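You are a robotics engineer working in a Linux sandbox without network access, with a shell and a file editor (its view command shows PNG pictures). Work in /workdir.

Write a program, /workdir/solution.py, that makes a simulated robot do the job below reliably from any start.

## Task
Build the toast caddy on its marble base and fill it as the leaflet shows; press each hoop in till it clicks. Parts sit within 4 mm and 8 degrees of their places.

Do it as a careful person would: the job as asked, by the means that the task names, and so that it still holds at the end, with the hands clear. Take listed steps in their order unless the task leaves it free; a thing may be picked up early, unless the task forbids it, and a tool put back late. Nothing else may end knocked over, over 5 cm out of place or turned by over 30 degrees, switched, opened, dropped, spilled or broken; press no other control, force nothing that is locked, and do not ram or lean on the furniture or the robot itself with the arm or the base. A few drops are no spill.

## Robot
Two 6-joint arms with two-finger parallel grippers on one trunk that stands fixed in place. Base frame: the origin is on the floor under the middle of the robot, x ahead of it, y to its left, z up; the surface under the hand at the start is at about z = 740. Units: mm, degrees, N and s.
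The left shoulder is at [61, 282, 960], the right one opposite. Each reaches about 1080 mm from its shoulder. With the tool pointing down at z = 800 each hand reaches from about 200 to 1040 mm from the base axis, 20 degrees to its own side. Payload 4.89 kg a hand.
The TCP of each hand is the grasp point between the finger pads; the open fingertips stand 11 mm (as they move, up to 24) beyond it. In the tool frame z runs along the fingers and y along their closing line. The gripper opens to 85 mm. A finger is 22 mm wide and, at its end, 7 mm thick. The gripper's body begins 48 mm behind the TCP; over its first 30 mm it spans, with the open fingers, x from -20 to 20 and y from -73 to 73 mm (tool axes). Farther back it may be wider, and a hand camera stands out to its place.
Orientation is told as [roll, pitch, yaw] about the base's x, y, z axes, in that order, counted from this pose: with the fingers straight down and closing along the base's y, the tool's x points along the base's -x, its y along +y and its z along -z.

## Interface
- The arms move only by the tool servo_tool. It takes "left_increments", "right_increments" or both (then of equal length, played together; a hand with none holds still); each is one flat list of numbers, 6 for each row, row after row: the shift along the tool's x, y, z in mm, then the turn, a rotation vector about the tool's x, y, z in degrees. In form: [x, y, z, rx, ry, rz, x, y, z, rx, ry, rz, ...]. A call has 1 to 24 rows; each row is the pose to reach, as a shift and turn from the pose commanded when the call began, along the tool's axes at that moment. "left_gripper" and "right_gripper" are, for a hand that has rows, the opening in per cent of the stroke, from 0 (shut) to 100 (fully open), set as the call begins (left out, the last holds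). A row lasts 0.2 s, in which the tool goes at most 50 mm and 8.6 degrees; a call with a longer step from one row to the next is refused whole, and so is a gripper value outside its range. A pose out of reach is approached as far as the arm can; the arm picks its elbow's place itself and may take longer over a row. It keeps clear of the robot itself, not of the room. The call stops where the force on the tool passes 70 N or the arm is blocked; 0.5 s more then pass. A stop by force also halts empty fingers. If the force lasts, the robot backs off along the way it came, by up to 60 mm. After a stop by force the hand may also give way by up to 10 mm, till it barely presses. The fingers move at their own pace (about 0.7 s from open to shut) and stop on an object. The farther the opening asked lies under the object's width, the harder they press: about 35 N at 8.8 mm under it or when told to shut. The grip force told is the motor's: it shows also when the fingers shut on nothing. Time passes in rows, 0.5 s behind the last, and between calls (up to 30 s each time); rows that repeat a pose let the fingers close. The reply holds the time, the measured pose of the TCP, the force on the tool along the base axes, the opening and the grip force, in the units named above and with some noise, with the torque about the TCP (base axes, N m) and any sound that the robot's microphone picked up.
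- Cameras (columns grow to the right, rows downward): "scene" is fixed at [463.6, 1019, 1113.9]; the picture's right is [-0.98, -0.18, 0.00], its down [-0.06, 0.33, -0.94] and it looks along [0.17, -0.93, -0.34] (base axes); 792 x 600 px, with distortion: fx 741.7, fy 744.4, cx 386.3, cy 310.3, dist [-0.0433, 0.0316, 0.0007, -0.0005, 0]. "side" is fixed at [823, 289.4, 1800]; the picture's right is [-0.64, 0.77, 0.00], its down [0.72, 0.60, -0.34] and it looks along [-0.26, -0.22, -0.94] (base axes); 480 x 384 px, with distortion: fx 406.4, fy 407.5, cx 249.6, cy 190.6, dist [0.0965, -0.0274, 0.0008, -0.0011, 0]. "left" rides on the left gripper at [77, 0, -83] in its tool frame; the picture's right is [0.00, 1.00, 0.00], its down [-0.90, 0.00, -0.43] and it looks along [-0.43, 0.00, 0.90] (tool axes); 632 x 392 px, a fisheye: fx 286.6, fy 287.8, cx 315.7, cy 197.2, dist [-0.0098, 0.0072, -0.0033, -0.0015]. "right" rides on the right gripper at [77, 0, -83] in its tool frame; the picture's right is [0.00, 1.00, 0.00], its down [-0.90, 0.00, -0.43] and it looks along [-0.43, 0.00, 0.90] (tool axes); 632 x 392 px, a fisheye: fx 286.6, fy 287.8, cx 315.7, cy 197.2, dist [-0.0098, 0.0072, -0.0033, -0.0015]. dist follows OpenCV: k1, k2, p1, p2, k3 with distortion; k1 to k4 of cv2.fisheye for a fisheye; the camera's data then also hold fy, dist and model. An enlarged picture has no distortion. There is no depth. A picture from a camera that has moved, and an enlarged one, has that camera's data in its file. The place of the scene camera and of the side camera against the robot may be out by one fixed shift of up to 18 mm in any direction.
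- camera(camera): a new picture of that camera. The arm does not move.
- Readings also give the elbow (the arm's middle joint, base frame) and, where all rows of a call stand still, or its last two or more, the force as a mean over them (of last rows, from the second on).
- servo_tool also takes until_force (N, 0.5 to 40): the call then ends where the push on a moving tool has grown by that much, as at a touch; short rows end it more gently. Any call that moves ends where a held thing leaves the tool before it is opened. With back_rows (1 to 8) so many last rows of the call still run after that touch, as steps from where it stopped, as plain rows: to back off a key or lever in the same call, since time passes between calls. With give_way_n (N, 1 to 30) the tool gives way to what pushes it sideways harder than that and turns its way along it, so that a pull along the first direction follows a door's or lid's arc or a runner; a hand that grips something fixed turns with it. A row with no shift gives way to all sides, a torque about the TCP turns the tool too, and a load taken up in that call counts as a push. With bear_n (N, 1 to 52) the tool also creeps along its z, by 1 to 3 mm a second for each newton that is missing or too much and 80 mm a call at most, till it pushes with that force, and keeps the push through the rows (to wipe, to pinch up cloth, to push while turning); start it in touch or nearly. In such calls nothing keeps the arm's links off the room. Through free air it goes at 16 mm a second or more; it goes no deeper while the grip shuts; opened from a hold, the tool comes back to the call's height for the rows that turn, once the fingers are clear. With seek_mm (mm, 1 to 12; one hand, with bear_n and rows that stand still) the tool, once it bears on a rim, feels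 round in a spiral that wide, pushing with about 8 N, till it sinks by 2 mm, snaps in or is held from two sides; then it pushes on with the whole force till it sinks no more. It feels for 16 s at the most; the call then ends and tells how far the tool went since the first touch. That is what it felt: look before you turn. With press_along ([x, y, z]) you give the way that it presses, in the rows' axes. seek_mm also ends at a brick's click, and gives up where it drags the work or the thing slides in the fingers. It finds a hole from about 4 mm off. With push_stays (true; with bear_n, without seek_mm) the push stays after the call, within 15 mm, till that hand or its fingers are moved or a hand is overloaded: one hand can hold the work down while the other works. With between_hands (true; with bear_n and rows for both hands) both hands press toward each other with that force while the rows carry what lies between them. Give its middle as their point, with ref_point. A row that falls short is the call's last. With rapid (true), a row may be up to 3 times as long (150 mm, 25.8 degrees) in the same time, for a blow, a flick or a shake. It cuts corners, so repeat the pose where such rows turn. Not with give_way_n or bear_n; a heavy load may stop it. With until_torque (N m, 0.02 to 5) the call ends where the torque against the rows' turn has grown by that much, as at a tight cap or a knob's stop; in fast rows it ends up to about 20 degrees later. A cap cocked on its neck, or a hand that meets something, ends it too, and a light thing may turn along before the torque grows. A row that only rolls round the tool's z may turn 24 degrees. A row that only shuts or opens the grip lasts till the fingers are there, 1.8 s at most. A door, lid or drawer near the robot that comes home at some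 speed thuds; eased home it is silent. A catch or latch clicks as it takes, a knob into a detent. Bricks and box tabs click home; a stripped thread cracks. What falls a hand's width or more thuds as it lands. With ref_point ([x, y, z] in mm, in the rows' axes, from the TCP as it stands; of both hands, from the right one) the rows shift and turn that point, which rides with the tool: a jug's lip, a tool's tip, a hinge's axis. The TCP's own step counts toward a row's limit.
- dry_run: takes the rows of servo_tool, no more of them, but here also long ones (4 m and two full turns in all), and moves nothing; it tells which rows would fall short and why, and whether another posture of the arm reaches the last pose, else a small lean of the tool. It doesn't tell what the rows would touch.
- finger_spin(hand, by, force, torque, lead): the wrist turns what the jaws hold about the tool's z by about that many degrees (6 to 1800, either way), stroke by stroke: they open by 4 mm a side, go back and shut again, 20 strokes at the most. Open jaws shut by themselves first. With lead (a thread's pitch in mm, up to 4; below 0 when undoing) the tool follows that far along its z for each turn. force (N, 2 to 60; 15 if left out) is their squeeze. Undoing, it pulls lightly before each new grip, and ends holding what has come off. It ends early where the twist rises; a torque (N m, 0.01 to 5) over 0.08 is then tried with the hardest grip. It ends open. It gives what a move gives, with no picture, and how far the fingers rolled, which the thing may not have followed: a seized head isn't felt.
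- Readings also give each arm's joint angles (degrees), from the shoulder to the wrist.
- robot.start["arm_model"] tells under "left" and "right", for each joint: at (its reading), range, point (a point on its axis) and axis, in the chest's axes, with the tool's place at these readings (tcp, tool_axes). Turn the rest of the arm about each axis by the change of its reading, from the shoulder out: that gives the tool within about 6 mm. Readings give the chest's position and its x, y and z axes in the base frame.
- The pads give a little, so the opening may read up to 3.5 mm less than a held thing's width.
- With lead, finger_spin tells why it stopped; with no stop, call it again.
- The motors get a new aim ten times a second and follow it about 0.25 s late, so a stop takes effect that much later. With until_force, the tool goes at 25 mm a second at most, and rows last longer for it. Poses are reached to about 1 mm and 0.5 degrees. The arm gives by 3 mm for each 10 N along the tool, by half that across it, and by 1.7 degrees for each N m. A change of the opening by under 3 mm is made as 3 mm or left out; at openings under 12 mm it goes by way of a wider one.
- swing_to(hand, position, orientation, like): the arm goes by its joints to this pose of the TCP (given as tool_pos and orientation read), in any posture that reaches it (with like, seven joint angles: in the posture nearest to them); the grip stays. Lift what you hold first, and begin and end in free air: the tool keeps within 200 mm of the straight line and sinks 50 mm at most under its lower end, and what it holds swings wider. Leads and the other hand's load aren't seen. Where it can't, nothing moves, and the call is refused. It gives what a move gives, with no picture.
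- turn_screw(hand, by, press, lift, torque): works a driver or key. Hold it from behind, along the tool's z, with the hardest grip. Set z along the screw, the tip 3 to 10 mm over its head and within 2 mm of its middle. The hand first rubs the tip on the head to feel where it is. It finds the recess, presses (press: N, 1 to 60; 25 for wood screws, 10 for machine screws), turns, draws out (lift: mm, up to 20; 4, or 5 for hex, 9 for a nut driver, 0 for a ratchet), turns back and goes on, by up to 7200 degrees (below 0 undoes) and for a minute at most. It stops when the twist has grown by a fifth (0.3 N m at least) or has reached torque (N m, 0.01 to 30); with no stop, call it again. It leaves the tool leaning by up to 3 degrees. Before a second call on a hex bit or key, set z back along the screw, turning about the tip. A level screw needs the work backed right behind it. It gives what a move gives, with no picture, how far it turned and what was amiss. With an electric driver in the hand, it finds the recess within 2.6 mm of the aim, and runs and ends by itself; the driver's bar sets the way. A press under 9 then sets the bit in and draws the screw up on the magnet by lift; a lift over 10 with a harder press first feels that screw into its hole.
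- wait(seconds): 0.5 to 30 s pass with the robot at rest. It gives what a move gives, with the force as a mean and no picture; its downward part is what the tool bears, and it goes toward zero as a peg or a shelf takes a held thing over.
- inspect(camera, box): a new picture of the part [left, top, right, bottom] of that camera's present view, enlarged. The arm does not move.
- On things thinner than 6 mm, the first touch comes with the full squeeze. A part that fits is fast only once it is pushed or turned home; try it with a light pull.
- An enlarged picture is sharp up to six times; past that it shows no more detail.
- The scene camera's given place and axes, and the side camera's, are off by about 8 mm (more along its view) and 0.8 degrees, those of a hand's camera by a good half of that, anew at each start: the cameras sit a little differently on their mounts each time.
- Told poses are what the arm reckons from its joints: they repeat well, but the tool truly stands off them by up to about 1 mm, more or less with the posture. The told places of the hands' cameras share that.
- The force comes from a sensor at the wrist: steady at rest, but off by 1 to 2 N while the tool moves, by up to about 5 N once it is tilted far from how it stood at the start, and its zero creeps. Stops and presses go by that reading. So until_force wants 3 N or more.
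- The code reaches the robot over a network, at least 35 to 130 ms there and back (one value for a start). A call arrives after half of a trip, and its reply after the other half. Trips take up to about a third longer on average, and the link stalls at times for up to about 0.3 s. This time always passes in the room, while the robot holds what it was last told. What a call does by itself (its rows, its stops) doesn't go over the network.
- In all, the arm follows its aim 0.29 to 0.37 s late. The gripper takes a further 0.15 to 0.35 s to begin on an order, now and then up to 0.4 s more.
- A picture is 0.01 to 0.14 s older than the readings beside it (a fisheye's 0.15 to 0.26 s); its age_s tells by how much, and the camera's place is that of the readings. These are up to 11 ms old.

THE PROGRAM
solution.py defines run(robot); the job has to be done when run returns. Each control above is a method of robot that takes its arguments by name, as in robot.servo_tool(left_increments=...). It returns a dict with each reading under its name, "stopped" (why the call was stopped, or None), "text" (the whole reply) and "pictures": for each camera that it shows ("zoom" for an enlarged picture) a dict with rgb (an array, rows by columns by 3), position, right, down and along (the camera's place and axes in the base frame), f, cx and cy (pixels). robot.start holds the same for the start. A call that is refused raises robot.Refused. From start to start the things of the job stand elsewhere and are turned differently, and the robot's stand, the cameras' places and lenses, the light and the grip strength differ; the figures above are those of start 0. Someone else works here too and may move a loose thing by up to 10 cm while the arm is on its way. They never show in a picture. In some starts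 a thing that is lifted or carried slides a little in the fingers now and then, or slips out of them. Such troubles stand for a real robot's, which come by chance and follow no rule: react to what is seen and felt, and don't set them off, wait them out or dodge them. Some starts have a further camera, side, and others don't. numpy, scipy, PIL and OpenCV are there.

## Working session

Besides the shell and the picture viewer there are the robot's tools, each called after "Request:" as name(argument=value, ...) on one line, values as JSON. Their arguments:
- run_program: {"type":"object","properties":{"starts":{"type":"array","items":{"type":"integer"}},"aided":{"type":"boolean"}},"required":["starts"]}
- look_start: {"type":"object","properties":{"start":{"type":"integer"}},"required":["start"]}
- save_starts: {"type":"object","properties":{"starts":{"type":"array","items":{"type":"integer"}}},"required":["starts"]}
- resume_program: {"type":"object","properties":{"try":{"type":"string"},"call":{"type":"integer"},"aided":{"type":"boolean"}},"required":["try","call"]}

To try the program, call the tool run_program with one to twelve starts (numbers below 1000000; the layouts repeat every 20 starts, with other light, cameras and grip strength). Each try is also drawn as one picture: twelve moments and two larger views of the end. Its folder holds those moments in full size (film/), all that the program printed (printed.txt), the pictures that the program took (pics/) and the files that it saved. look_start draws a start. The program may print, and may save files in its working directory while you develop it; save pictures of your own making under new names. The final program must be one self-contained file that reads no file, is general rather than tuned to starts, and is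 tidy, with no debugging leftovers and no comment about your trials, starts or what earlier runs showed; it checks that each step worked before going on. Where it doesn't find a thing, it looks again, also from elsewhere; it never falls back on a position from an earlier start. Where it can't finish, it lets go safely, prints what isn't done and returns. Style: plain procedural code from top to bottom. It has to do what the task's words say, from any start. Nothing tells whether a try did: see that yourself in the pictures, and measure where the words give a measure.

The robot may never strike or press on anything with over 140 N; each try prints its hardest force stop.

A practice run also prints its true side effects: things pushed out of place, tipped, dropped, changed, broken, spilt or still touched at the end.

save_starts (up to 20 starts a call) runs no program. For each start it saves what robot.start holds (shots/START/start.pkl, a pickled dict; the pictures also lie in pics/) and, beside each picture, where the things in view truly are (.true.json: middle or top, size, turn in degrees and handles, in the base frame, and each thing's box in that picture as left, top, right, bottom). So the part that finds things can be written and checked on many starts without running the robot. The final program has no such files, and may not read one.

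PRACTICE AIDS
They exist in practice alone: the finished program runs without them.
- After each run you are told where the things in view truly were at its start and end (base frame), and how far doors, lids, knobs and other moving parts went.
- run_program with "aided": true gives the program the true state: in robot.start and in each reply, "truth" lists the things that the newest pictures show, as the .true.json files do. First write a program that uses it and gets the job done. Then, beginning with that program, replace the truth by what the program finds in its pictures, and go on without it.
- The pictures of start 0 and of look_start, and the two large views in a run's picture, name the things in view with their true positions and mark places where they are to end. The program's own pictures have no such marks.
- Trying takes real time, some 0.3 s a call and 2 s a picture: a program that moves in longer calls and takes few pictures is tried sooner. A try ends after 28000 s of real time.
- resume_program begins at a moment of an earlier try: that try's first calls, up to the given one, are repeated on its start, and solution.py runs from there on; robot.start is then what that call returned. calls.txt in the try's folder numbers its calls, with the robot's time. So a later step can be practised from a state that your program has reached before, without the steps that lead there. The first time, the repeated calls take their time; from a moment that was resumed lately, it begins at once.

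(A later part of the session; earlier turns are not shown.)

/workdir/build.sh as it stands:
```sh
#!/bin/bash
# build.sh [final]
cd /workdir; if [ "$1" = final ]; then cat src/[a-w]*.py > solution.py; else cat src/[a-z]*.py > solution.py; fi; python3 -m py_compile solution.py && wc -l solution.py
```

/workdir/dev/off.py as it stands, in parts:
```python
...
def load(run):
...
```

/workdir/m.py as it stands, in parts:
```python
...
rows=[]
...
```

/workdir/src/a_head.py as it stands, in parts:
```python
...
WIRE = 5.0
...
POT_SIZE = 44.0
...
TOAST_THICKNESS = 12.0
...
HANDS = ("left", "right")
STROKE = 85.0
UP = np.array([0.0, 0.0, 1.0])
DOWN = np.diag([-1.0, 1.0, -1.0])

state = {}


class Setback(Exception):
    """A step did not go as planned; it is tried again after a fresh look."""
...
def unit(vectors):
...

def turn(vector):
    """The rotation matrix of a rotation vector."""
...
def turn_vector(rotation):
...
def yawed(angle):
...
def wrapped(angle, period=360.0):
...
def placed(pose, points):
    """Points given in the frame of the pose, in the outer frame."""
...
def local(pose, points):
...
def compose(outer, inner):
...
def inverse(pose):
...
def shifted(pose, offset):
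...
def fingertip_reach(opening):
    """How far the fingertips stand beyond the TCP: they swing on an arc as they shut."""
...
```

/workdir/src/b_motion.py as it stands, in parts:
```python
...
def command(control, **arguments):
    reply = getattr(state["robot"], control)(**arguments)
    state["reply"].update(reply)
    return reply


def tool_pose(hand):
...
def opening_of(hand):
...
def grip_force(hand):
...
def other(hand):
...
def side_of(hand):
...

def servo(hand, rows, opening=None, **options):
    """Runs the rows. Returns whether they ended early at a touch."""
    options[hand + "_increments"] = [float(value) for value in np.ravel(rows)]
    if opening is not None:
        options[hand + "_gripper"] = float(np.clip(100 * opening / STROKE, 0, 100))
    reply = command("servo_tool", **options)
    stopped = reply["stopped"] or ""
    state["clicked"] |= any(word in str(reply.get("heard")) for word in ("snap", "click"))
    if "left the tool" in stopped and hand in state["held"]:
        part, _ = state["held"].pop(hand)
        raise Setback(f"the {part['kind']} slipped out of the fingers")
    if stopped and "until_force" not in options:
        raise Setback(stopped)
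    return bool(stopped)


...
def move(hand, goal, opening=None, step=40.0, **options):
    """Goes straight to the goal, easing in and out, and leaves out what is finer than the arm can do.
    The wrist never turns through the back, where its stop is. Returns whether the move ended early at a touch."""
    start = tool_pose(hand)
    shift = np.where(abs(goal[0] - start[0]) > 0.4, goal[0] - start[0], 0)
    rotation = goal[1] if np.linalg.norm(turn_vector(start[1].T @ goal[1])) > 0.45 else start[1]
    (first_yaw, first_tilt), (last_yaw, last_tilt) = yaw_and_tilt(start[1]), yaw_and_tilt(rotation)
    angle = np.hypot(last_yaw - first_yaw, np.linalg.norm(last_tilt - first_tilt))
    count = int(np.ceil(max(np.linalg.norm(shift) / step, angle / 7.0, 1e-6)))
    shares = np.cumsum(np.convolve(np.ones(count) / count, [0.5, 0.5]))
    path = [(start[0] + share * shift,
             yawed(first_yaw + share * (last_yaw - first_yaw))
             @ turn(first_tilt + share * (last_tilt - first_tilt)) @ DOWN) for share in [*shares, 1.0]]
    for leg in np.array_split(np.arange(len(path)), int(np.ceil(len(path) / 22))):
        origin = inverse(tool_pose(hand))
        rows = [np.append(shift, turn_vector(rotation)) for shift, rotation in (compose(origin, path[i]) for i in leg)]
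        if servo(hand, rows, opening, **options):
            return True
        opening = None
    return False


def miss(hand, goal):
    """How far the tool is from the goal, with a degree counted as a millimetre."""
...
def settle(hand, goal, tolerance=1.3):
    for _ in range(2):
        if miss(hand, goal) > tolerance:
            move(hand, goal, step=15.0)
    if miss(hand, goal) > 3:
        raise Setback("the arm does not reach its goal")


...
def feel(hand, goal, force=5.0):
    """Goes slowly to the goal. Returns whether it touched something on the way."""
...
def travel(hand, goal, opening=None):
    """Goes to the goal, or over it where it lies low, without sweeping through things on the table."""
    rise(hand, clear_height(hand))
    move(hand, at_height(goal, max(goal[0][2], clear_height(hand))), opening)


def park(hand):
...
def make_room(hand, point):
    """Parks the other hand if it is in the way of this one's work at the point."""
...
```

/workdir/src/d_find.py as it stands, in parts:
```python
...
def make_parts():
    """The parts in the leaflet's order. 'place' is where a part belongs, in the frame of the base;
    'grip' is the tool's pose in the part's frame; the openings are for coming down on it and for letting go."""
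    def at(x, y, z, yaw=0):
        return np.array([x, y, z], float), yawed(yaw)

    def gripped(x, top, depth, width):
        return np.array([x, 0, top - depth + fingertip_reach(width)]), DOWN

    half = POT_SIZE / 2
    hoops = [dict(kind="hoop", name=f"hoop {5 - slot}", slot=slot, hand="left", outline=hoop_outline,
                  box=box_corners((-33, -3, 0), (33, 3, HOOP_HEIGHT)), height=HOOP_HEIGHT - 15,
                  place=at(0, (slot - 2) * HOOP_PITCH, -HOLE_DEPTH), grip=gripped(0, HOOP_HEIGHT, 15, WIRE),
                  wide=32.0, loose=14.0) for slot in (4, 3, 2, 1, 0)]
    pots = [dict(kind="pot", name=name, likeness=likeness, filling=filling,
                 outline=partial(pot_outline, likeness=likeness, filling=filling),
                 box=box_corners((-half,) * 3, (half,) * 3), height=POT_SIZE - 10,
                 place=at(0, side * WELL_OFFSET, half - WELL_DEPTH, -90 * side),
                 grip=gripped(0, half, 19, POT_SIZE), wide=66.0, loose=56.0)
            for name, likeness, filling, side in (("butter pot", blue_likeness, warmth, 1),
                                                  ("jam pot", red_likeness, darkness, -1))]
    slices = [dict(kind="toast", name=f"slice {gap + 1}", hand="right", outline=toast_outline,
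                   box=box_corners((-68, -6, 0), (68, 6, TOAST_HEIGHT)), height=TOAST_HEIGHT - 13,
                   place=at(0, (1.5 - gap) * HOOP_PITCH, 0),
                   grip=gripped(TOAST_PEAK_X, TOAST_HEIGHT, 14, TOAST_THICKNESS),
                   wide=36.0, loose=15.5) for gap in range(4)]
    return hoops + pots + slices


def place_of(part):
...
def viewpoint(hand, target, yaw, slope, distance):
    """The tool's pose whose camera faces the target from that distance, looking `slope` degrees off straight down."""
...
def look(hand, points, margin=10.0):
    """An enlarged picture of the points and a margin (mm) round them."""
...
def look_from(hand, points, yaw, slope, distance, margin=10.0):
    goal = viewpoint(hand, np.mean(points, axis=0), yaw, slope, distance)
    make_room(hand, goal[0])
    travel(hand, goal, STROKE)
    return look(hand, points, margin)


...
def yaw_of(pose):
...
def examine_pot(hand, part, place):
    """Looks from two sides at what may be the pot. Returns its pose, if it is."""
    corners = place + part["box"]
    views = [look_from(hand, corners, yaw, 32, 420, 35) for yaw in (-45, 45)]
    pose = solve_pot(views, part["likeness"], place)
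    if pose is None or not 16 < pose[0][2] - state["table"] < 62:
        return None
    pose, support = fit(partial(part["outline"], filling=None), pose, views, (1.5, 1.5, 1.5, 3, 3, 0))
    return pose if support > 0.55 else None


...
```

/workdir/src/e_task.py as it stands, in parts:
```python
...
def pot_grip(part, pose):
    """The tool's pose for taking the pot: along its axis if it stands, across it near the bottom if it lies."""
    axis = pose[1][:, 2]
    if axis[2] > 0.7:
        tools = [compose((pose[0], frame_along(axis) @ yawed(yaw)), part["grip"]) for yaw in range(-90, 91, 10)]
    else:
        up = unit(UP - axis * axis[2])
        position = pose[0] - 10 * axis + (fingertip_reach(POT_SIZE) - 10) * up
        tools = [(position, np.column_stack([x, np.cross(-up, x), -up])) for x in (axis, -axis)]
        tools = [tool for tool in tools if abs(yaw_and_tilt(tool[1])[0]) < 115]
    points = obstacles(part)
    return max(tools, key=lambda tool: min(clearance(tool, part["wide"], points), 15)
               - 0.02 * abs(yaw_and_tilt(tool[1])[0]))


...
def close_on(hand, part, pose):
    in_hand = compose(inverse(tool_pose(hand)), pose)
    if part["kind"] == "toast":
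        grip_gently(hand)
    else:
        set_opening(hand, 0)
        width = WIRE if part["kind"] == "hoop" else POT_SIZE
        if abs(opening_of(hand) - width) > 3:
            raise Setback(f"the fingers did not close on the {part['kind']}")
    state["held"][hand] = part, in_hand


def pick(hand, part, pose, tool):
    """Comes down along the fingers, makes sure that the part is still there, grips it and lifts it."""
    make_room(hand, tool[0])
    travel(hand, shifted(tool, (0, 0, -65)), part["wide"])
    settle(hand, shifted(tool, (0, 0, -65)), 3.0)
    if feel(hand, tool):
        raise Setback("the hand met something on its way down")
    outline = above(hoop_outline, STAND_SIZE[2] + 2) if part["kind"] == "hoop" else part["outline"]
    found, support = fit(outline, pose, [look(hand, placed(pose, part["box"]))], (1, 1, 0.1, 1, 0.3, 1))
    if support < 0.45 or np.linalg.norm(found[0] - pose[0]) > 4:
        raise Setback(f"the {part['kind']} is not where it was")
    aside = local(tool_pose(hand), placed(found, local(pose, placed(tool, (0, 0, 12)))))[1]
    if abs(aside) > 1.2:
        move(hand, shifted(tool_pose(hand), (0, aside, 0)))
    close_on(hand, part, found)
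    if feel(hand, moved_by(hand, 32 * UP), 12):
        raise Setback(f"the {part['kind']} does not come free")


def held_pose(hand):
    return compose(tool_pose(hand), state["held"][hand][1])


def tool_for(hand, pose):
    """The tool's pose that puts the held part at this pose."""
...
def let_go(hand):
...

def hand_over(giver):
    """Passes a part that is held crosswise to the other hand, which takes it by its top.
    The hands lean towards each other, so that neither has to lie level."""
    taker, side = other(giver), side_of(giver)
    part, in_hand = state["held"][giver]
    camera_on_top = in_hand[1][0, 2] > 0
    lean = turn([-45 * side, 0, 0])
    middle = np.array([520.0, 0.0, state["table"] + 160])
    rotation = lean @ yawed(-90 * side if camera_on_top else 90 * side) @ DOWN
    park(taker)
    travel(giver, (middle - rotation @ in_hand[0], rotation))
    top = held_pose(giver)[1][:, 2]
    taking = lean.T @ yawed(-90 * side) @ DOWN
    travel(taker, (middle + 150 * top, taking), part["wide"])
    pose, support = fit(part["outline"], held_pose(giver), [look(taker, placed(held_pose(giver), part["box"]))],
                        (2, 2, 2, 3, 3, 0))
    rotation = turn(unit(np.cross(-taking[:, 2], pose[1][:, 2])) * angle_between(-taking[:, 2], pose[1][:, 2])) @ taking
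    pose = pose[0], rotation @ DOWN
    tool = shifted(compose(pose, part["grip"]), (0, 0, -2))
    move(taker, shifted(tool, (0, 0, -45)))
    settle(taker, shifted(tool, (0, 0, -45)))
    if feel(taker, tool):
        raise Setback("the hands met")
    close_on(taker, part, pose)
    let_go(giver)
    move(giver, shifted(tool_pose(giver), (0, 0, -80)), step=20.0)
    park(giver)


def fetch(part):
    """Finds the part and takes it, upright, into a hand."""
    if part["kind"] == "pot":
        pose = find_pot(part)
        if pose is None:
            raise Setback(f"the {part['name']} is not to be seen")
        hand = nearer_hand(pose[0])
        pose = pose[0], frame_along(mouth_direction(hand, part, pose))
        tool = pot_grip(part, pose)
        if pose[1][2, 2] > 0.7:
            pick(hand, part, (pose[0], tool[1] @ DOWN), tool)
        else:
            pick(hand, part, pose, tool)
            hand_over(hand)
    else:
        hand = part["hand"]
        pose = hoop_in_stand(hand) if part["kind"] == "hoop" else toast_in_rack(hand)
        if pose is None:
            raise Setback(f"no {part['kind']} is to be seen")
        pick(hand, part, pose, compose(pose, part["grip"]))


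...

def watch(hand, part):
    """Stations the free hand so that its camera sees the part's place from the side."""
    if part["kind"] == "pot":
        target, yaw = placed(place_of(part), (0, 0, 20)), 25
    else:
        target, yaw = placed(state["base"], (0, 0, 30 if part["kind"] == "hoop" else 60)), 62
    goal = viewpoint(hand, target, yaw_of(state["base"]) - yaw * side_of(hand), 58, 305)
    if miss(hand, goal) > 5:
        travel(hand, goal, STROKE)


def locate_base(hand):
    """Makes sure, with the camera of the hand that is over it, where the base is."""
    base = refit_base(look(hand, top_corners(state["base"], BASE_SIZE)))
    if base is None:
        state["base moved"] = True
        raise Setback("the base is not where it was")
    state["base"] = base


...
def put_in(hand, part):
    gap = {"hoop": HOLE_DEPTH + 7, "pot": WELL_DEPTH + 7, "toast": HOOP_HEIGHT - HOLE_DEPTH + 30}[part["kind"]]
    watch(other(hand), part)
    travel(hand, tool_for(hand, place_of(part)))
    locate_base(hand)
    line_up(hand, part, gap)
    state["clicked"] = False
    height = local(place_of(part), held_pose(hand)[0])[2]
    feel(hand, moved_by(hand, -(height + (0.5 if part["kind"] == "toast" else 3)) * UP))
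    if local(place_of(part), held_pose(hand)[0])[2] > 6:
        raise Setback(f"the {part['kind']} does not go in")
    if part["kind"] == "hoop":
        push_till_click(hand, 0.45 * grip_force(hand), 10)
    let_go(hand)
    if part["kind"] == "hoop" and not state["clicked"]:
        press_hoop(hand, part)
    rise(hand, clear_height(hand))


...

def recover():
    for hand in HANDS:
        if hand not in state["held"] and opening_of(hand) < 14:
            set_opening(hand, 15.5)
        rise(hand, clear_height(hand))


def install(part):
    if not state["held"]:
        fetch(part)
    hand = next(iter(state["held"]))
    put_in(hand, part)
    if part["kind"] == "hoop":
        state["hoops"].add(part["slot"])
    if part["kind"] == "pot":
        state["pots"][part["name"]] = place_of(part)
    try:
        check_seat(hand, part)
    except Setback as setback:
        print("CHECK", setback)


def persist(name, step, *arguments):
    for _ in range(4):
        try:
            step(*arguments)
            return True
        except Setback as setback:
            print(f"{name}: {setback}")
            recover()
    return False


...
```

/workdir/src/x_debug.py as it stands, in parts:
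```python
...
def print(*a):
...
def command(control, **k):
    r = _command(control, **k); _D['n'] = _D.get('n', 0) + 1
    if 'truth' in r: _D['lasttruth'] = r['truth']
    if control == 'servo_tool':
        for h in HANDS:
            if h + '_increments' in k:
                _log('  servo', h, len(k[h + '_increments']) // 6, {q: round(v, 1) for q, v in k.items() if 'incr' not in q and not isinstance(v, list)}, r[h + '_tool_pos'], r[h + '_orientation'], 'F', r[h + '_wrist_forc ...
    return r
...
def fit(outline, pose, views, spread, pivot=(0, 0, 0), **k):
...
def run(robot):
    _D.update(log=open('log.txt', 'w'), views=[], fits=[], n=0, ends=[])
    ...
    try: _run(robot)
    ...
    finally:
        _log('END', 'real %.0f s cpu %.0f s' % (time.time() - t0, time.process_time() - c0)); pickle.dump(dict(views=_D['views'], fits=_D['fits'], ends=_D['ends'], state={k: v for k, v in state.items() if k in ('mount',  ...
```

```bash
cd /workdir && python3 - <<'E'
p='src/b_motion.py'; s=open(p).read()
s=s.replace('''    reply = getattr(state["robot"], control)(**arguments)
    state["reply"]''','''    try:
        reply = getattr(state["robot"], control)(**arguments)
    except state["robot"].Refused as refusal:
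        raise Setback(f"the robot refused a move ({refusal})")
    state["reply"]''')
s=s.replace('''        if servo(hand, rows, opening, **options):
            return True
        opening = None
''','''        if servo(hand, rows, opening, **options):
            return True
        if miss(hand, path[leg[-1]]) > 12:
            raise Setback("the arm does not get where it should")
        opening = None
''')
open(p,'w').write(s)

p='src/d_find.py'; s=open(p).read()
s=s.replace('''    pose, support = fit(partial(part["outline"], filling=None), pose, views, (1.5, 1.5, 1.5, 3, 3, 0))
''','''    for _ in range(2):
        pose, support = fit(partial(part["outline"], filling=None), pose, views, (1.5, 1.5, 1.5, 4, 4, 0))
''')
open(p,'w').write(s)

p='src/e_task.py'; s=open(p).read()
s=s.replace("pose[0] - 10 * axis","pose[0] - 12 * axis")
a=s.index('def hand_over'); b=s.index('def fetch')
s=s[:a]+'''def axes_from(x, z):
    return np.column_stack([x, np.cross(z, x), z])


def facing(part, pose, tool_rotation):
    """Of the poses in which a round or symmetric part looks the same, the one that best suits the tool's rotation."""
    turns = {"pot": range(0, 360, 2), "hoop": (0, 180), "toast": (0,)}[part["kind"]]
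    return pose[0], max((pose[1] @ yawed(angle) for angle in turns),
                        key=lambda rotation: np.trace(tool_rotation.T @ rotation @ DOWN))


def hand_over(giver):
    """Passes a part that is held crosswise to the other hand, which takes it by its top.
    The hands lean towards each other, so that neither has to lie level."""
    taker, side = other(giver), side_of(giver)
    part, in_hand = state["held"][giver]
    top, along = unit(np.array([0, -side, 1.0])), unit(np.array([0, -side, -1.0]))
    rotation = axes_from(top, along) @ axes_from(unit(in_hand[1][:, 2] * [1, 1, 0]), UP).T
    park(taker)
    travel(giver, (np.array([470.0, 0, state["table"] + 150]), rotation))
    taking = axes_from(along if part["kind"] == "pot" else np.array([-1.0, 0, 0]), -top)
    pose = facing(part, held_pose(giver), taking)
    travel(taker, shifted(compose(pose, part["grip"]), (0, 0, -110)), part["wide"])
    pose, support = fit(part["outline"], pose, [look(taker, placed(pose, part["box"]))], (2, 2, 1, 3, 3, 2))
    tool = compose(pose, part["grip"])
    gap = -local(tool_pose(giver), placed(tool, (0, 0, fingertip_reach(part["width"])))) @ (top @ rotation)
    tool = shifted(tool, (0, 0, -max(gap + 15, 0)))
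    move(taker, shifted(tool, (0, 0, -45)))
    settle(taker, shifted(tool, (0, 0, -45)))
    if feel(taker, tool):
        move(taker, shifted(tool, (0, 0, -110)))
        raise Setback("the hands met")
    close_on(taker, part, pose)
    let_go(giver)
    move(giver, shifted(tool_pose(giver), (0, 0, -80)), step=20.0)
    park(giver)


'''+s[b:]
s=s.replace('''        if pose[1][2, 2] > 0.7:
            pick(hand, part, (pose[0], tool[1] @ DOWN), tool)
        else:
            pick(hand, part, pose, tool)
            hand_over(hand)
''','''        pick(hand, part, facing(part, pose, tool[1]), tool)
''')
s=s.replace('''        width = WIRE if part["kind"] == "hoop" else POT_SIZE
        if abs(opening_of(hand) - width) > 3:''','''        if abs(opening_of(hand) - part["width"]) > 3:''')
s=s.replace('''    hand = next(iter(state["held"]))
    put_in''','''    hand = next(iter(state["held"]))
    if state["held"][hand][1][1][2, 2] > -0.7:
        hand_over(hand)
        hand = other(hand)
    put_in''')
open(p,'w').write(s)
p='src/d_find.py'; s=open(p).read()
s=s.replace("wide=32.0, loose=14.0","width=WIRE, wide=32.0, loose=14.0").replace("wide=66.0, loose=56.0","width=POT_SIZE, wide=66.0, loose=56.0").replace("wide=36.0, loose=15.5","width=TOAST_THICKNESS, wide=36.0, loose=15.5")
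open(p,'w').write(s)

p='src/x_debug.py'; s=open(p).read()
s=s.replace("""(r['stopped'] or '')[-60:], r.get('heard', ''))""","""(r['stopped'] or '')[:110], r.get('heard', ''), r['text'][:300].replace('\\n', ' ') if 'short' in r['text'] else '')""")
open(p,'w').write(s)
E
cat > dev/mkresume.py <<'E'
#!/usr/bin/env python3
# mkresume.py run first_part_index [last]  -> src/y_resume.py (development only)
import sys,pickle,glob,os
if len(sys.argv)<2:
    if os.path.exists('/workdir/src/y_resume.py'): os.remove('/workdir/src/y_resume.py')
    sys.exit()
run=sorted(glob.glob(f'/workdir/runs/{sys.argv[1]}*'))[-1]
S=pickle.load(open(run+'/log.pkl','rb'))['state']; k=int(sys.argv[2]); e=int(sys.argv[3]) if len(sys.argv)>3 else 99
open('/workdir/src/y_resume.py','w').write(f'''
_S = pickle.loads({pickle.dumps(S)!r})
_parts = make_parts
def calibrate_camera(hand):
    state.update(_S)
    for p in _parts()[:{k}]:
        if p['kind'] == 'hoop': state['hoops'].add(p['slot'])
        if p['kind'] == 'pot': state['pots'][p['name']] = place_of(p)
def make_parts(): return _parts()[{k}:{e}]
def spot_base(views, f=spot_base): return f(views) if 'stand' in state else [_S['base']]
_run2 = run
def run(robot):
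    robot.start['pictures'] = pickle.loads({pickle.dumps({h:dict(v,rgb=None) for h,v in pickle.load(open(f"/workdir/shots/{run.split('start')[-1]}/start.pkl",'rb'))['pictures'].items() if h in ('left','right')}) if os.path.exists(f"/workdir/shots/{run.split('start')[-1]}/start.pkl") else b''!r} or pickle.dumps(_S['lens']))
    for v in robot.start['pictures'].values(): v['rgb'] = np.zeros((392, 632, 3), np.uint8)
    _run2(robot)
''')
E
sed -i "s/if k in ('mount', 'balance', 'table', 'base', 'stand', 'rack')/if k in ('mount', 'balance', 'table', 'base', 'stand', 'rack', 'lens')/" src/x_debug.py
python3 dev/mkresume.py 010_start4 6; ./build.sh; grep -n "install \['jam" runs/010_start4/log.txt | head -1; sed -n 174,178p runs/010_start4/calls.txt
```

```text
1409 solution.py
263: 282.0 #176 > install ['jam pot']
174 282.0 s servo_tool
175 282.1 s inspect
176 282.2 s inspect
177 286.0 s servo_tool
178 289.5 s servo_tool
```

Request:
resume_program(try="010_start4", call=174, aided=true)

```text
start 4: the program ran to its end; ended at 348 s after 32 calls; force stops 4, the hardest at 98 N; side effects: none; picture: runs/011_start4/film.png
truly, at the start (base frame, mm): marble caddy base middle [645.0, -5.0, 751.0], turned 11.0 degrees; red jam pot middle [501.0, 173.0, 762.0], turned 91.0 degrees; blue butter pot middle [529.0, 255.0, 768.0], turned 83.0 degrees; toast triangle middle [665.0, -202.0, 788.0], turned -3.0 degrees; toast triangle middle [661.0, -268.0, 788.0], turned -3.0 degrees; toast triangle middle [657.0, -334.0, 788.0], turned -3.0 degrees; toast triangle middle [653.0, -400.0, 788.0], turned -3.0 degrees; copper hoop middle [634.0, 385.0, 783.0], turned 0.0 degrees; copper hoop middle [634.0, 335.0, 783.0], turned 0.0 degrees; copper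 hoop middle [634.0, 285.0, 783.0], turned 0.0 degrees; copper hoop middle [634.0, 235.0, 783.0], turned 0.0 degrees; copper hoop middle [634.0, 185.0, 783.0], turned 0.0 degrees; blue cooling board middle [678.0, -302.0, 759.0], turned -93.0 degrees; black parts board middle [694.0, 285.0, 752.0], turned -90.0 degrees; napkin middle [676.0, -570.0, 763.0], its own corners [[683.0, -585.0, 741.0], [739.0, -651.0, 745.0], [752.0, -579.0, 771.0], [557.0, -483.0, 743.0]], 23% lying open
truly, at the end (base frame, mm): marble caddy base middle [645.0, -5.0, 751.0], turned 11.0 degrees; red jam pot middle [390.0, -159.0, 762.0], turned 126.0 degrees; blue butter pot middle [629.0, 77.0, 768.0], turned 2.0 degrees; toast triangle middle [665.0, -202.0, 788.0], turned -3.0 degrees; toast triangle middle [661.0, -268.0, 788.0], turned -3.0 degrees; toast triangle middle [657.0, -334.0, 788.0], turned -3.0 degrees; toast triangle middle [653.0, -400.0, 788.0], turned -3.0 degrees; copper hoop middle [654.0, -52.0, 779.0], turned 11.0 degrees; copper hoop middle [649.0, -29.0, 779.0], turned 11.0 degrees; copper hoop middle [645.0, -5.0, 779.0], turned 11.0 degrees; copper hoop middle [640.0, 19.0, 779.0], turned 11.0 degrees; copper hoop middle [636.0, 42.0, 779.0], turned 11.0 degrees; blue cooling board middle [678.0, -302.0, 759.0], turned -93.0 degrees; black parts board middle [694.0, 285.0, 752.0], turned -90.0 degrees; leaflet middle [959.0, 6.0, 873.0], turned -93.0 degrees
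339 jam pot: stopped in row 17 (left hand): the force on the tool passed its limit at 98 N (the readings are from after the stop) (hand on the other arm); the commanded pose is now the measured one
341 jam pot: stopped in row 4 (left hand): the force on the tool passed its limit at 74 N (the readings are from after the stop) (hand on the other arm); the commanded pose is now the measured one
344 jam pot: stopped in row 5 (left hand): the force on the tool passed its limit at 89 N (the readings are from after the stop) (hand on the other arm); the commanded pose is now the measured one
346 jam pot: stopped in row 5 (left hand): the force on the tool passed its limit at 84 N (the readings are from after the stop) (hand on the other arm); the commanded pose is now the measured one
348 not done: jam pot
```

```bash
cd /workdir && cut -c1-230 runs/011_start4/log.txt | tail -42; python3 m.py v/a.png 3 520 $(ls runs/011_start4/film/*.png | tail -6)
```

```text
 298.3 #9 > pick ['left', 'jam pot']
 300.4 #10   servo left 6 {'left_gripper': 77.6} [511.1, 171.2, 870.2] [-0.1, -2.0, 0.5] F [0.1, 0.2, 0.1] w 66.4 0.2   
 302.1 #11   servo left 5 {} [510.2, 172.4, 839.2] [-0.1, -2.0, 0.5] F [0.0, -0.5, 0.4] w 66.4 0.1   
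 306.0 #12   servo left 16 {'until_force': 5.0} [513.2, 172.5, 773.1] [-0.1, -2.0, 0.5] F [0.5, -0.2, -0.1] w 66.4 0.1   
 306.0 #13 FIT3 pick pot_outline [6] sup 0.81 [501.5, 172.1, 760.5] [162.5, -87.8, -162.4] delta [-0.7, -0.2, 0.0] [-0.5, 0.1, -0.0] ERR [0.5, -0.9, -1.5] true yaw 91.0 tilt 90
 308.2 #14   servo left 1 {'left_gripper': 0.0} [513.2, 172.5, 773.3] [-0.1, -2.0, 0.5] F [1.0, -0.2, 0.3] w 43.2 26.2   
 310.7 #15   servo left 9 {'until_force': 12} [512.7, 173.0, 805.1] [-0.1, -2.0, 0.5] F [0.6, -0.3, -1.0] w 43.2 26.4   
 310.7 #15 > hand_over ['left']
 312.8 #16   servo left 7 {} [513.1, 172.9, 905.8] [-0.1, -2.0, 0.5] F [-0.2, 0.0, -1.2] w 43.2 27.0   
 316.9 #17   servo left 17 {} [470.1, -0.1, 906.0] [0.3, 45.2, 90.7] F [2.9, 1.4, 0.7] w 43.2 26.8   
 321.0 #18   servo right 17 {'right_gripper': 77.6} [470.5, -112.2, 1001.7] [1.1, -45.0, 89.0] F [0.9, -1.6, -0.3] w 66.4 0.0   
 321.0 #19 FIT4 hand_over pot_outline [7] sup 0.97 [470.2, -16.9, 907.2] [1.1, -44.1, 89.4] delta [1.1, 0.3, 0.5] [0.6, 0.8, 0.1] ERR [-0.8, -0.9, 0.2] true yaw 174.0 tilt 43
 322.8 #20   servo right 4 {} [471.3, -65.3, 957.5] [0.9, -44.0, 89.6] F [0.6, -0.8, 0.1] w 66.0 0.0   
 325.9 #21   servo right 12 {'until_force': 5.0} [470.3, -34.8, 924.9] [0.9, -44.0, 89.6] F [0.9, -2.2, 0.1] w 66.0 0.1   
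 328.1 #22   servo right 1 {'right_gripper': 0.0} [470.5, -35.0, 925.0] [0.8, -44.0, 89.6] F [1.0, -1.9, 0.1] w 43.6 26.8   
 329.6 #23   servo left 1 {'left_gripper': 65.9} [470.2, 0.0, 906.0] [0.3, 45.2, 90.7] F [2.9, 1.2, 1.4] w 56.4 0.0   
 331.5 #24   servo left 6 {} [470.1, 56.7, 962.4] [0.3, 45.2, 90.7] F [2.9, 0.6, 1.6] w 56.4 0.1   
 335.6 #25   servo left 17 {} [481.3, 499.1, 1041.7] [0.2, 0.1, -0.1] F [0.5, -0.4, -0.4] w 56.4 0.0   
 335.6 #25 > put_in ['right', 'jam pot']
 339.4 #26   servo left 17 {'left_gripper': 100.0} [512.3, -13.9, 934.6] [-3.0, -30.9, -14.0] F [0.4, 7.0, 1.9] w 84.4 0.0 stopped in row 17 (left hand): the force on the tool passed its limit at 98 N (the readings are from after 
 339.4 #26 PRINT jam pot: stopped in row 17 (left hand): the force on the tool passed its limit at 98 N (the readings are from after the stop) (hand on the other arm); the commanded pose is now the measured one
 339.4 #26 > recover []
 339.4 #26 > install ['jam pot']
 339.4 #26 > put_in ['right', 'jam pot']
 340.9 #27   servo left 4 {'left_gripper': 100.0} [514.2, -36.3, 932.4] [-2.7, -32.0, -15.2] F [0.1, 7.1, 2.3] w 84.4 0.0 stopped in row 4 (left hand): the force on the tool passed its limit at 74 N (the readings are from after th
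 340.9 #27 PRINT jam pot: stopped in row 4 (left hand): the force on the tool passed its limit at 74 N (the readings are from after the stop) (hand on the other arm); the commanded pose is now the measured one
 340.9 #27 > recover []
 340.9 #27 > install ['jam pot']
 340.9 #27 > put_in ['right', 'jam pot']
 342.2 #28   servo left 3 {'left_gripper': 100.0} [514.0, -46.9, 928.7] [-1.3, -33.0, -14.2] F [-5.3, 35.6, 16.9] w 84.0 0.1   
 343.6 #29   servo right 10 {} [512.4, -83.0, 908.8] [-4.3, -41.1, 92.2] F [2.0, -8.8, -2.8] w 44.0 0.8 stopped in row 5 (left hand): the force on the tool passed its limit at 89 N (the readings are from after the   
 343.6 #29 PRINT jam pot: stopped in row 5 (left hand): the force on the tool passed its limit at 89 N (the readings are from after the stop) (hand on the other arm); the commanded pose is now the measured one
 343.6 #29 > recover []
 343.6 #29 > install ['jam pot']
 343.6 #29 > put_in ['right', 'jam pot']
 345.1 #30   servo left 4 {'left_gripper': 100.0} [520.8, -47.4, 929.8] [-0.9, -33.2, -14.0] F [15.6, 29.7, 16.2] w 82.4 0.1  thud 
 346.5 #31   servo right 9 {} [545.2, -85.5, 899.7] [-6.4, -29.2, 96.2] F [1.1, -5.5, -1.0] w 0.0 15.6 stopped in row 5 (left hand): the force on the tool passed its limit at 84 N (the readings are from after the   
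 346.5 #31 PRINT jam pot: stopped in row 5 (left hand): the force on the tool passed its limit at 84 N (the readings are from after the stop) (hand on the other arm); the commanded pose is now the measured one
 346.5 #31 > recover []
 347.8 #32   servo right 3 {} [544.3, -86.7, 903.5] [-5.0, -28.5, 95.5] F [0.2, -5.5, -6.7] w 0.0 15.4   
 347.8 #32 PRINT not done: jam pot
 347.8 #32 END real 65 s cpu 0 s
```

View /workdir/v/a.png

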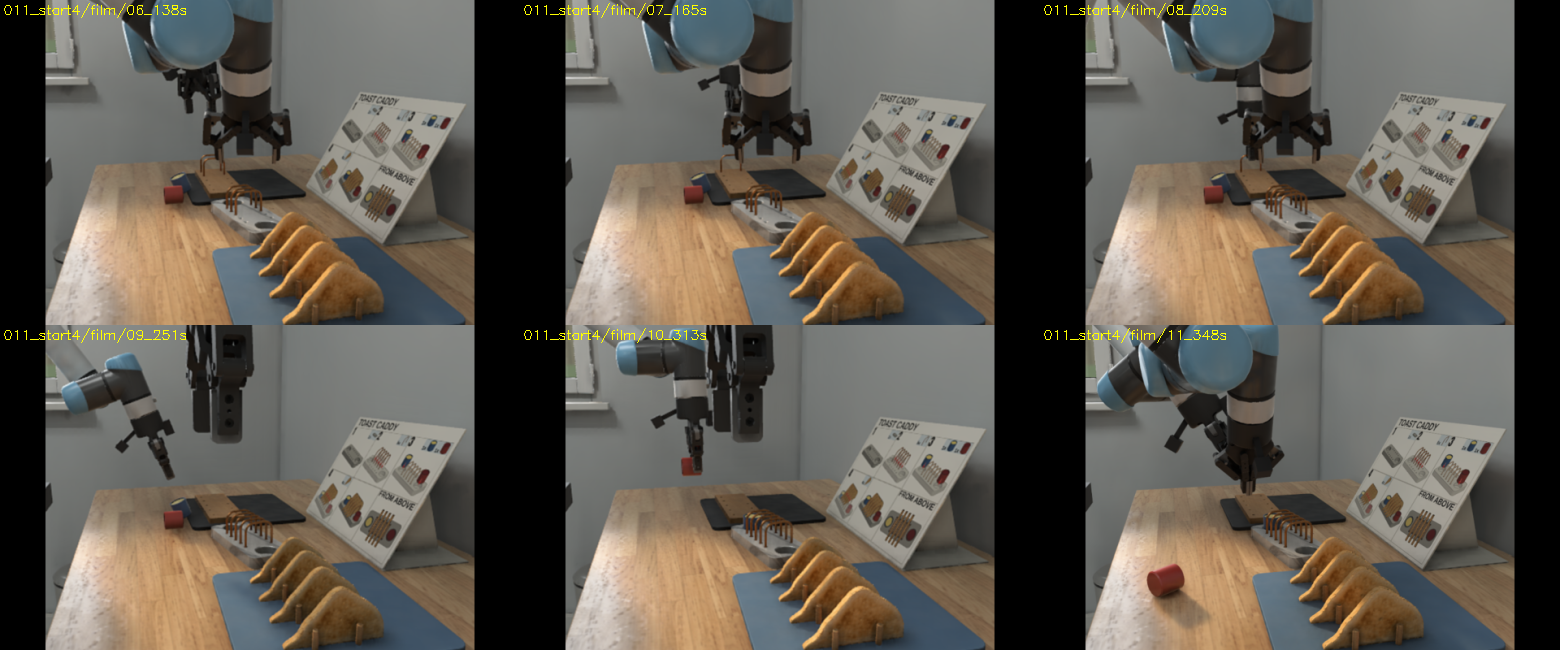

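```bash
cd /workdir && python3 - <<'E'
p='src/b_motion.py'; s=open(p).read()
a=s.index('def servo'); 
s=s[:a]+'''def still_holds(hand):
    return opening_of(hand) > state["held"][hand][0]["width"] - 3.6 and grip_force(hand) > 0.5


def servo(hand, rows, opening=None, **options):
    """Runs the rows. Returns whether they ended early at a touch."""
    options[hand + "_increments"] = [float(value) for value in np.ravel(rows)]
    if opening is not None:
        options[hand + "_gripper"] = float(np.clip(100 * opening / STROKE, 0, 100))
    reply = command("servo_tool", **options)
    stopped = reply["stopped"] or ""
    state["clicked"] |= any(word in str(reply.get("heard")) for word in ("snap", "click"))
    for holder in list(state["held"]):
        if not still_holds(holder):
            state["last seen"] = held_pose(holder)[0]
            raise Setback(f"the {state['held'].pop(holder)[0]['kind']} slipped out of the fingers")
    if stopped and "until_force" not in options:
        raise Setback(stopped)
    return bool(stopped)


def held_pose(hand):
    return compose(tool_pose(hand), state["held"][hand][1])


def set_opening(hand, opening):
    servo(hand, [np.zeros(6)], opening)


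def yaw_and_tilt(rotation):
    """A tool's orientation as a yaw, and the tilt away from pointing straight down that precedes it."""
    x, y, z, w = Rotation.from_matrix(rotation @ DOWN).as_quat()
    yaw = wrapped(np.degrees(2 * np.arctan2(z, w)))
    return yaw, turn_vector(yawed(-yaw) @ rotation @ DOWN)


def path_between(start, goal, step):
    """Poses on the straight way to the goal, easing in and out, without what is finer than the arm can do.
    The wrist never turns through the back, where its stop is."""
    shift = np.where(abs(goal[0] - start[0]) > 0.4, goal[0] - start[0], 0)
    rotation = goal[1] if np.linalg.norm(turn_vector(start[1].T @ goal[1])) > 0.45 else start[1]
    (first_yaw, first_tilt), (last_yaw, last_tilt) = yaw_and_tilt(start[1]), yaw_and_tilt(rotation)
    angle = np.hypot(last_yaw - first_yaw, np.linalg.norm(last_tilt - first_tilt))
    count = int(np.ceil(max(np.linalg.norm(shift) / step, angle / 7.0, 1e-6)))
    shares = np.cumsum(np.convolve(np.ones(count) / count, [0.5, 0.5]))
    return [(start[0] + share * shift,
             yawed(first_yaw + share * (last_yaw - first_yaw))
             @ turn(first_tilt + share * (last_tilt - first_tilt)) @ DOWN) for share in [*shares, 1.0]]


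def move(hand, goal, opening=None, step=40.0, **options):
    """Goes straight to the goal. Returns whether the move ended early at a touch."""
    path = path_between(tool_pose(hand), goal, step)
    for leg in np.array_split(np.arange(len(path)), int(np.ceil(len(path) / 22))):
        origin = inverse(tool_pose(hand))
        rows = [np.append(shift, turn_vector(rotation)) for shift, rotation in (compose(origin, path[i]) for i in leg)]
        if servo(hand, rows, opening, **options):
            return True
        if miss(hand, path[leg[-1]]) > 12:
            raise Setback("the arm does not get where it should")
        opening = None
    return False


def miss(hand, goal):
    """How far the tool is from the goal, with a degree counted as a millimetre."""
    shift, rotation = compose(inverse(tool_pose(hand)), goal)
    return np.linalg.norm(np.append(shift, turn_vector(rotation)))


def settle(hand, goal, tolerance=1.3):
    for _ in range(2):
        if miss(hand, goal) > tolerance:
            move(hand, goal, step=15.0)
    if miss(hand, goal) > 3:
        raise Setback("the arm does not reach its goal")


def moved_by(hand, shift):
    position, rotation = tool_pose(hand)
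    return position + shift, rotation


def feel(hand, goal, force=5.0):
    """Goes slowly to the goal. Returns whether it touched something on the way."""
    return move(hand, goal, step=5.0, until_force=force)


def back_off(hand, distance):
    move(hand, shifted(tool_pose(hand), (0, 0, -distance)), step=20.0)


def at_height(pose, z):
    return np.append(pose[0][:2], z), pose[1]


def clear_height(hand):
    """The TCP's height at which the hand and its load pass over all that stands on the table."""
    load = state["held"][hand][0]["height"] if hand in state["held"] else 0
    return state["table"] + 132 + load


def rise(hand, z=None):
    z = z or clear_height(hand)
    if tool_pose(hand)[0][2] < z - 3:
        move(hand, at_height(tool_pose(hand), z), step=25.0)


def park(hand):
    goal = np.array([480.0, 500.0 * side_of(hand), state["table"] + 300]), DOWN
    if miss(hand, goal) > 10:
        rise(hand)
        move(hand, goal)


def hands_gap(first, second):
    """The room between two hands at these poses."""
    first, second = (placed(pose, HAND_BALLS[:, :3]) for pose in (first, second))
    radii = HAND_BALLS[:, 3]
    return np.min(np.linalg.norm(first[:, None] - second, axis=-1) - radii[:, None] - radii)


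def travel(hand, goal, opening=None):
    """Goes to the goal, or over it where it lies low, without sweeping through things on the table.
    The other hand is parked first if it is in the way, or if the arms would cross."""
    rise(hand)
    over = at_height(goal, max(goal[0][2], clear_height(hand)))
    way = path_between(tool_pose(hand), over, 30.0) + path_between(over, goal, 30.0)
    neighbour = tool_pose(other(hand))
    if side_of(hand) * (goal[0][1] - neighbour[0][1]) < 30 or min(hands_gap(pose, neighbour) for pose in way) < 15:
        park(other(hand))
    move(hand, over, opening)
'''
open(p,'w').write(s)

p='src/a_head.py'; s=open(p).read()
s=s.replace('''DOWN = np.diag([-1.0, 1.0, -1.0])
''','''DOWN = np.diag([-1.0, 1.0, -1.0])
# Balls (x, y, z, radius) in the tool's frame that cover the fingers, the camera, the gripper and the wrist.
HAND_BALLS = np.array([(0, 42, 0, 22), (0, -42, 0, 22), (0, 42, -45, 35), (0, -42, -45, 35), (77, 0, -83, 25),
                       (0, 0, -100, 48), (0, 0, -165, 55), (0, 0, -230, 60), (0, 0, -300, 95)], float)
''')
open(p,'w').write(s)

p='src/d_find.py'; s=open(p).read()
s=s.replace('''    goal = viewpoint(hand, np.mean(points, axis=0), yaw, slope, distance)
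    make_room(hand, goal[0])
    travel(hand, goal, STROKE)
''','''    travel(hand, viewpoint(hand, np.mean(points, axis=0), yaw, slope, distance), STROKE)
''')
open(p,'w').write(s)

p='src/e_task.py'; s=open(p).read()
s=s.replace("    make_room(hand, tool[0])\n","")
s=s.replace('''def held_pose(hand):
    return compose(tool_pose(hand), state["held"][hand][1])


''','')
s=s.replace('''    travel(taker, shifted(compose(pose, part["grip"]), (0, 0, -110)), part["wide"])''','''    move(taker, shifted(compose(pose, part["grip"]), (0, 0, -110)), part["wide"])''')
s=s.replace('''        move(taker, shifted(tool, (0, 0, -110)))
        raise Setback("the hands met")''','''        raise Setback("the hands met")''')
s=s.replace('''    move(giver, shifted(tool_pose(giver), (0, 0, -80)), step=20.0)
''','''    back_off(giver, 80)
''')
a=s.index('def watch'); b=s.index('def locate_base')
s=s[:a]+'''def watch(hand, part):
    """Stations the free hand, on its own side, so that its camera sees the part's place from the side."""
    height, angle = {"hoop": (30, 62), "pot": (26, 25), "toast": (60, 62)}[part["kind"]]
    target = placed(state["base"], np.append(part["place"][0][:2], height))
    yaw = -side_of(hand) * max(angle - side_of(hand) * yaw_of(state["base"]), 25)
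    goal = viewpoint(hand, target, yaw, 58, 315)
    if miss(hand, goal) > 5:
        rise(hand)
        move(hand, goal, STROKE)


'''+s[b:]
s=s.replace('''    watch(other(hand), part)
    travel(hand, tool_for(hand, place_of(part)))
    locate_base(hand)
''','''    travel(hand, tool_for(hand, place_of(part)))
    locate_base(hand)
    watch(other(hand), part)
''')
s=s.replace("rise(hand, clear_height(hand))","rise(hand)")
a=s.index('def recover'); b=s.index('def install')
s=s[:a]+'''def recover():
    """Draws both hands back out of whatever they were at, the empty ones first."""
    for hand in sorted(HANDS, key=lambda hand: hand in state["held"]):
        if hand not in state["held"] and opening_of(hand) < 14:
            set_opening(hand, 15.5)
        if tool_pose(hand)[1][2, 2] > -0.9:
            back_off(hand, 70)
        rise(hand)


'''+s[b:]
s=s.replace('''    for _ in range(4):
        try:
            step(*arguments)
            return True
        except Setback as setback:
            print(f"{name}: {setback}")
            recover()
    return False''','''    for attempt in range(5):
        try:
            if attempt:
                recover()
            step(*arguments)
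            return True
        except Setback as setback:
            print(f"{name}: {setback}")
    return False''')
open(p,'w').write(s)
E
./build.sh; cat > dev/gaps.py <<'E'
exec(open('/workdir/dev/off.py').read())
L=load('010_start4'); 
for by in (-34,0,15):
  state['base']=(np.array([650,0,762.]),yawed(by))
  for part in make_parts():
    for hand in ([part['hand']] if 'hand' in part else HANDS):
        w=other(hand)
        height, angle = {"hoop": (30, 62), "pot": (26, 25), "toast": (60, 62)}[part["kind"]]
        target = placed(state["base"], np.append(part["place"][0][:2], height))
        yaw = -side_of(w) * max(angle - side_of(w) * yaw_of(state["base"]), 25)
        g=viewpoint(w,target,yaw,58,315)
        t=compose(place_of(part),part['grip'])
        print(by,part['name'],hand,'%.0f'%min(hands_gap(g,at_height(t,z)) for z in np.arange(t[0][2],940,10)),g[0].round(),end=' | ')
  print()
E
python3 dev/gaps.py
```

```text
1434 solution.py
-34 hoop 1 left 64 [541. -36. 923.] | -34 hoop 2 left 64 [528. -56. 923.] | -34 hoop 3 left 64 [515. -76. 923.] | -34 hoop 4 left 64 [501. -96. 923.] | -34 hoop 5 left 64 [ 488. -116.  923.] | -34 butter pot left 77 [557.   0. 919.] | -34 butter pot right 66 [612. 202. 928.] | -34 jam pot left 42 [ 464. -138.  919.] | -34 jam pot right 66 [519.  64. 928.] | -34 slice 1 right 67 [682. 187. 962.] | -34 slice 2 right 67 [669. 167. 962.] | -34 slice 3 right 67 [655. 147. 962.] | -34 slice 4 right 67 [642. 127. 962.] | 
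0 hoop 1 left 64 [580. -91. 923.] | 0 hoop 2 left 64 [ 580. -115.  923.] | 0 hoop 3 left 64 [ 580. -139.  923.] | 0 hoop 4 left 64 [ 580. -163.  923.] | 0 hoop 5 left 64 [ 580. -187.  923.] | 0 butter pot left 62 [511.  14. 919.] | 0 butter pot right 66 [505. 146. 928.] | 0 jam pot left 62 [ 511. -152.  919.] | 0 jam pot right 66 [505. -20. 928.] | 0 slice 1 right 67 [572. 173. 962.] | 0 slice 2 right 67 [572. 149. 962.] | 0 slice 3 right 67 [572. 125. 962.] | 0 slice 4 right 67 [572. 101. 962.] | 
15 hoop 1 left 64 [ 606. -106.  923.] | 15 hoop 2 left 64 [ 612. -129.  923.] | 15 hoop 3 left 64 [ 618. -152.  923.] | 15 hoop 4 left 64 [ 625. -175.  923.] | 15 hoop 5 left 64 [ 631. -198.  923.] | 15 butter pot left 62 [512. -22. 919.] | 15 butter pot right 63 [484. 143. 928.] | 15 jam pot left 62 [ 555. -183.  919.] | 15 jam pot right 70 [527. -18. 928.] | 15 slice 1 right 67 [530. 147. 962.] | 15 slice 2 right 67 [536. 124. 962.] | 15 slice 3 right 67 [543. 101. 962.] | 15 slice 4 right 67 [549.  77. 962.] | 
```

Request:
resume_program(try="010_start4", call=174, aided=true)

```text
start 4: the program ran to its end; ended at 754 s after 327 calls; force stops 0; side effects: caddy toast1 broken; caddy toast2 broken; picture: runs/012_start4/film.png
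truly, at the start (base frame, mm): marble caddy base middle [645.0, -5.0, 751.0], turned 11.0 degrees; red jam pot middle [501.0, 173.0, 762.0], turned 91.0 degrees; blue butter pot middle [529.0, 255.0, 768.0], turned 83.0 degrees; toast triangle middle [665.0, -202.0, 788.0], turned -3.0 degrees; toast triangle middle [661.0, -268.0, 788.0], turned -3.0 degrees; toast triangle middle [657.0, -334.0, 788.0], turned -3.0 degrees; toast triangle middle [653.0, -400.0, 788.0], turned -3.0 degrees; copper hoop middle [634.0, 385.0, 783.0], turned 0.0 degrees; copper hoop middle [634.0, 335.0, 783.0], turned 0.0 degrees; copper hoop middle [634.0, 285.0, 783.0], turned 0.0 degrees; copper hoop middle [634.0, 235.0, 783.0], turned 0.0 degrees; copper hoop middle [634.0, 185.0, 783.0], turned 0.0 degrees; blue cooling board middle [678.0, -302.0, 759.0], turned -93.0 degrees; black parts board middle [694.0, 285.0, 752.0], turned -90.0 degrees; napkin middle [676.0, -570.0, 763.0], its own corners [[683.0, -585.0, 741.0], [739.0, -651.0, 745.0], [752.0, -579.0, 771.0], [557.0, -483.0, 743.0]], 23% lying open
truly, at the end (base frame, mm): marble caddy base middle [645.0, -5.0, 751.0], turned 11.0 degrees; red jam pot middle [660.0, -87.0, 768.0], turned -178.0 degrees; blue butter pot middle [629.0, 77.0, 768.0], turned 2.0 degrees; toast triangle middle [660.0, -207.0, 788.0], turned -4.0 degrees; toast triangle middle [661.0, -266.0, 788.0], turned -4.0 degrees; toast triangle middle [657.0, -334.0, 788.0], turned -3.0 degrees; toast triangle middle [653.0, -400.0, 788.0], turned -3.0 degrees; copper hoop middle [654.0, -52.0, 779.0], turned 11.0 degrees; copper hoop middle [649.0, -29.0, 779.0], turned 11.0 degrees; copper hoop middle [645.0, -5.0, 779.0], turned 11.0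 degrees; copper hoop middle [640.0, 19.0, 779.0], turned 11.0 degrees; copper hoop middle [636.0, 42.0, 779.0], turned 11.0 degrees; napkin middle [676.0, -570.0, 763.0], its own corners [[683.0, -585.0, 741.0], [739.0, -651.0, 745.0], [752.0, -579.0, 771.0], [557.0, -483.0, 743.0]], 23% lying open; blue cooling board middle [678.0, -302.0, 759.0], turned -93.0 degrees; black parts board middle [694.0, 285.0, 752.0], turned -90.0 degrees
376 slice 1: stopped in row 1 (right hand): the held thing left the tool; the commanded pose is now the measured one
396 slice 1: there is no toast between the fingers
416 slice 1: there is no toast between the fingers
436 slice 1: there is no toast between the fingers
456 slice 1: there is no toast between the fingers
456 not done: slice 1
475 slice 2: there is no toast between the fingers
495 slice 2: there is no toast between the fingers
515 slice 2: there is no toast between the fingers
536 slice 2: there is no toast between the fingers
555 slice 2: there is no toast between the fingers
555 not done: slice 2
574 slice 3: the toast slipped out of the fingers
592 slice 3: the toast slipped out of the fingers
611 slice 3: stopped in row 1 (right hand): the held thing left the tool; the commanded pose is now the measured one
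631 slice 3: there is no toast between the fingers
651 slice 3: there is no toast between the fingers
651 not done: slice 3
670 slice 4: there is no toast between the fingers
690 slice 4: there is no toast between the fingers
710 slice 4: there is no toast between the fingers
730 slice 4: there is no toast between the fingers
750 slice 4: there is no toast between the fingers
750 not done: slice 4
```

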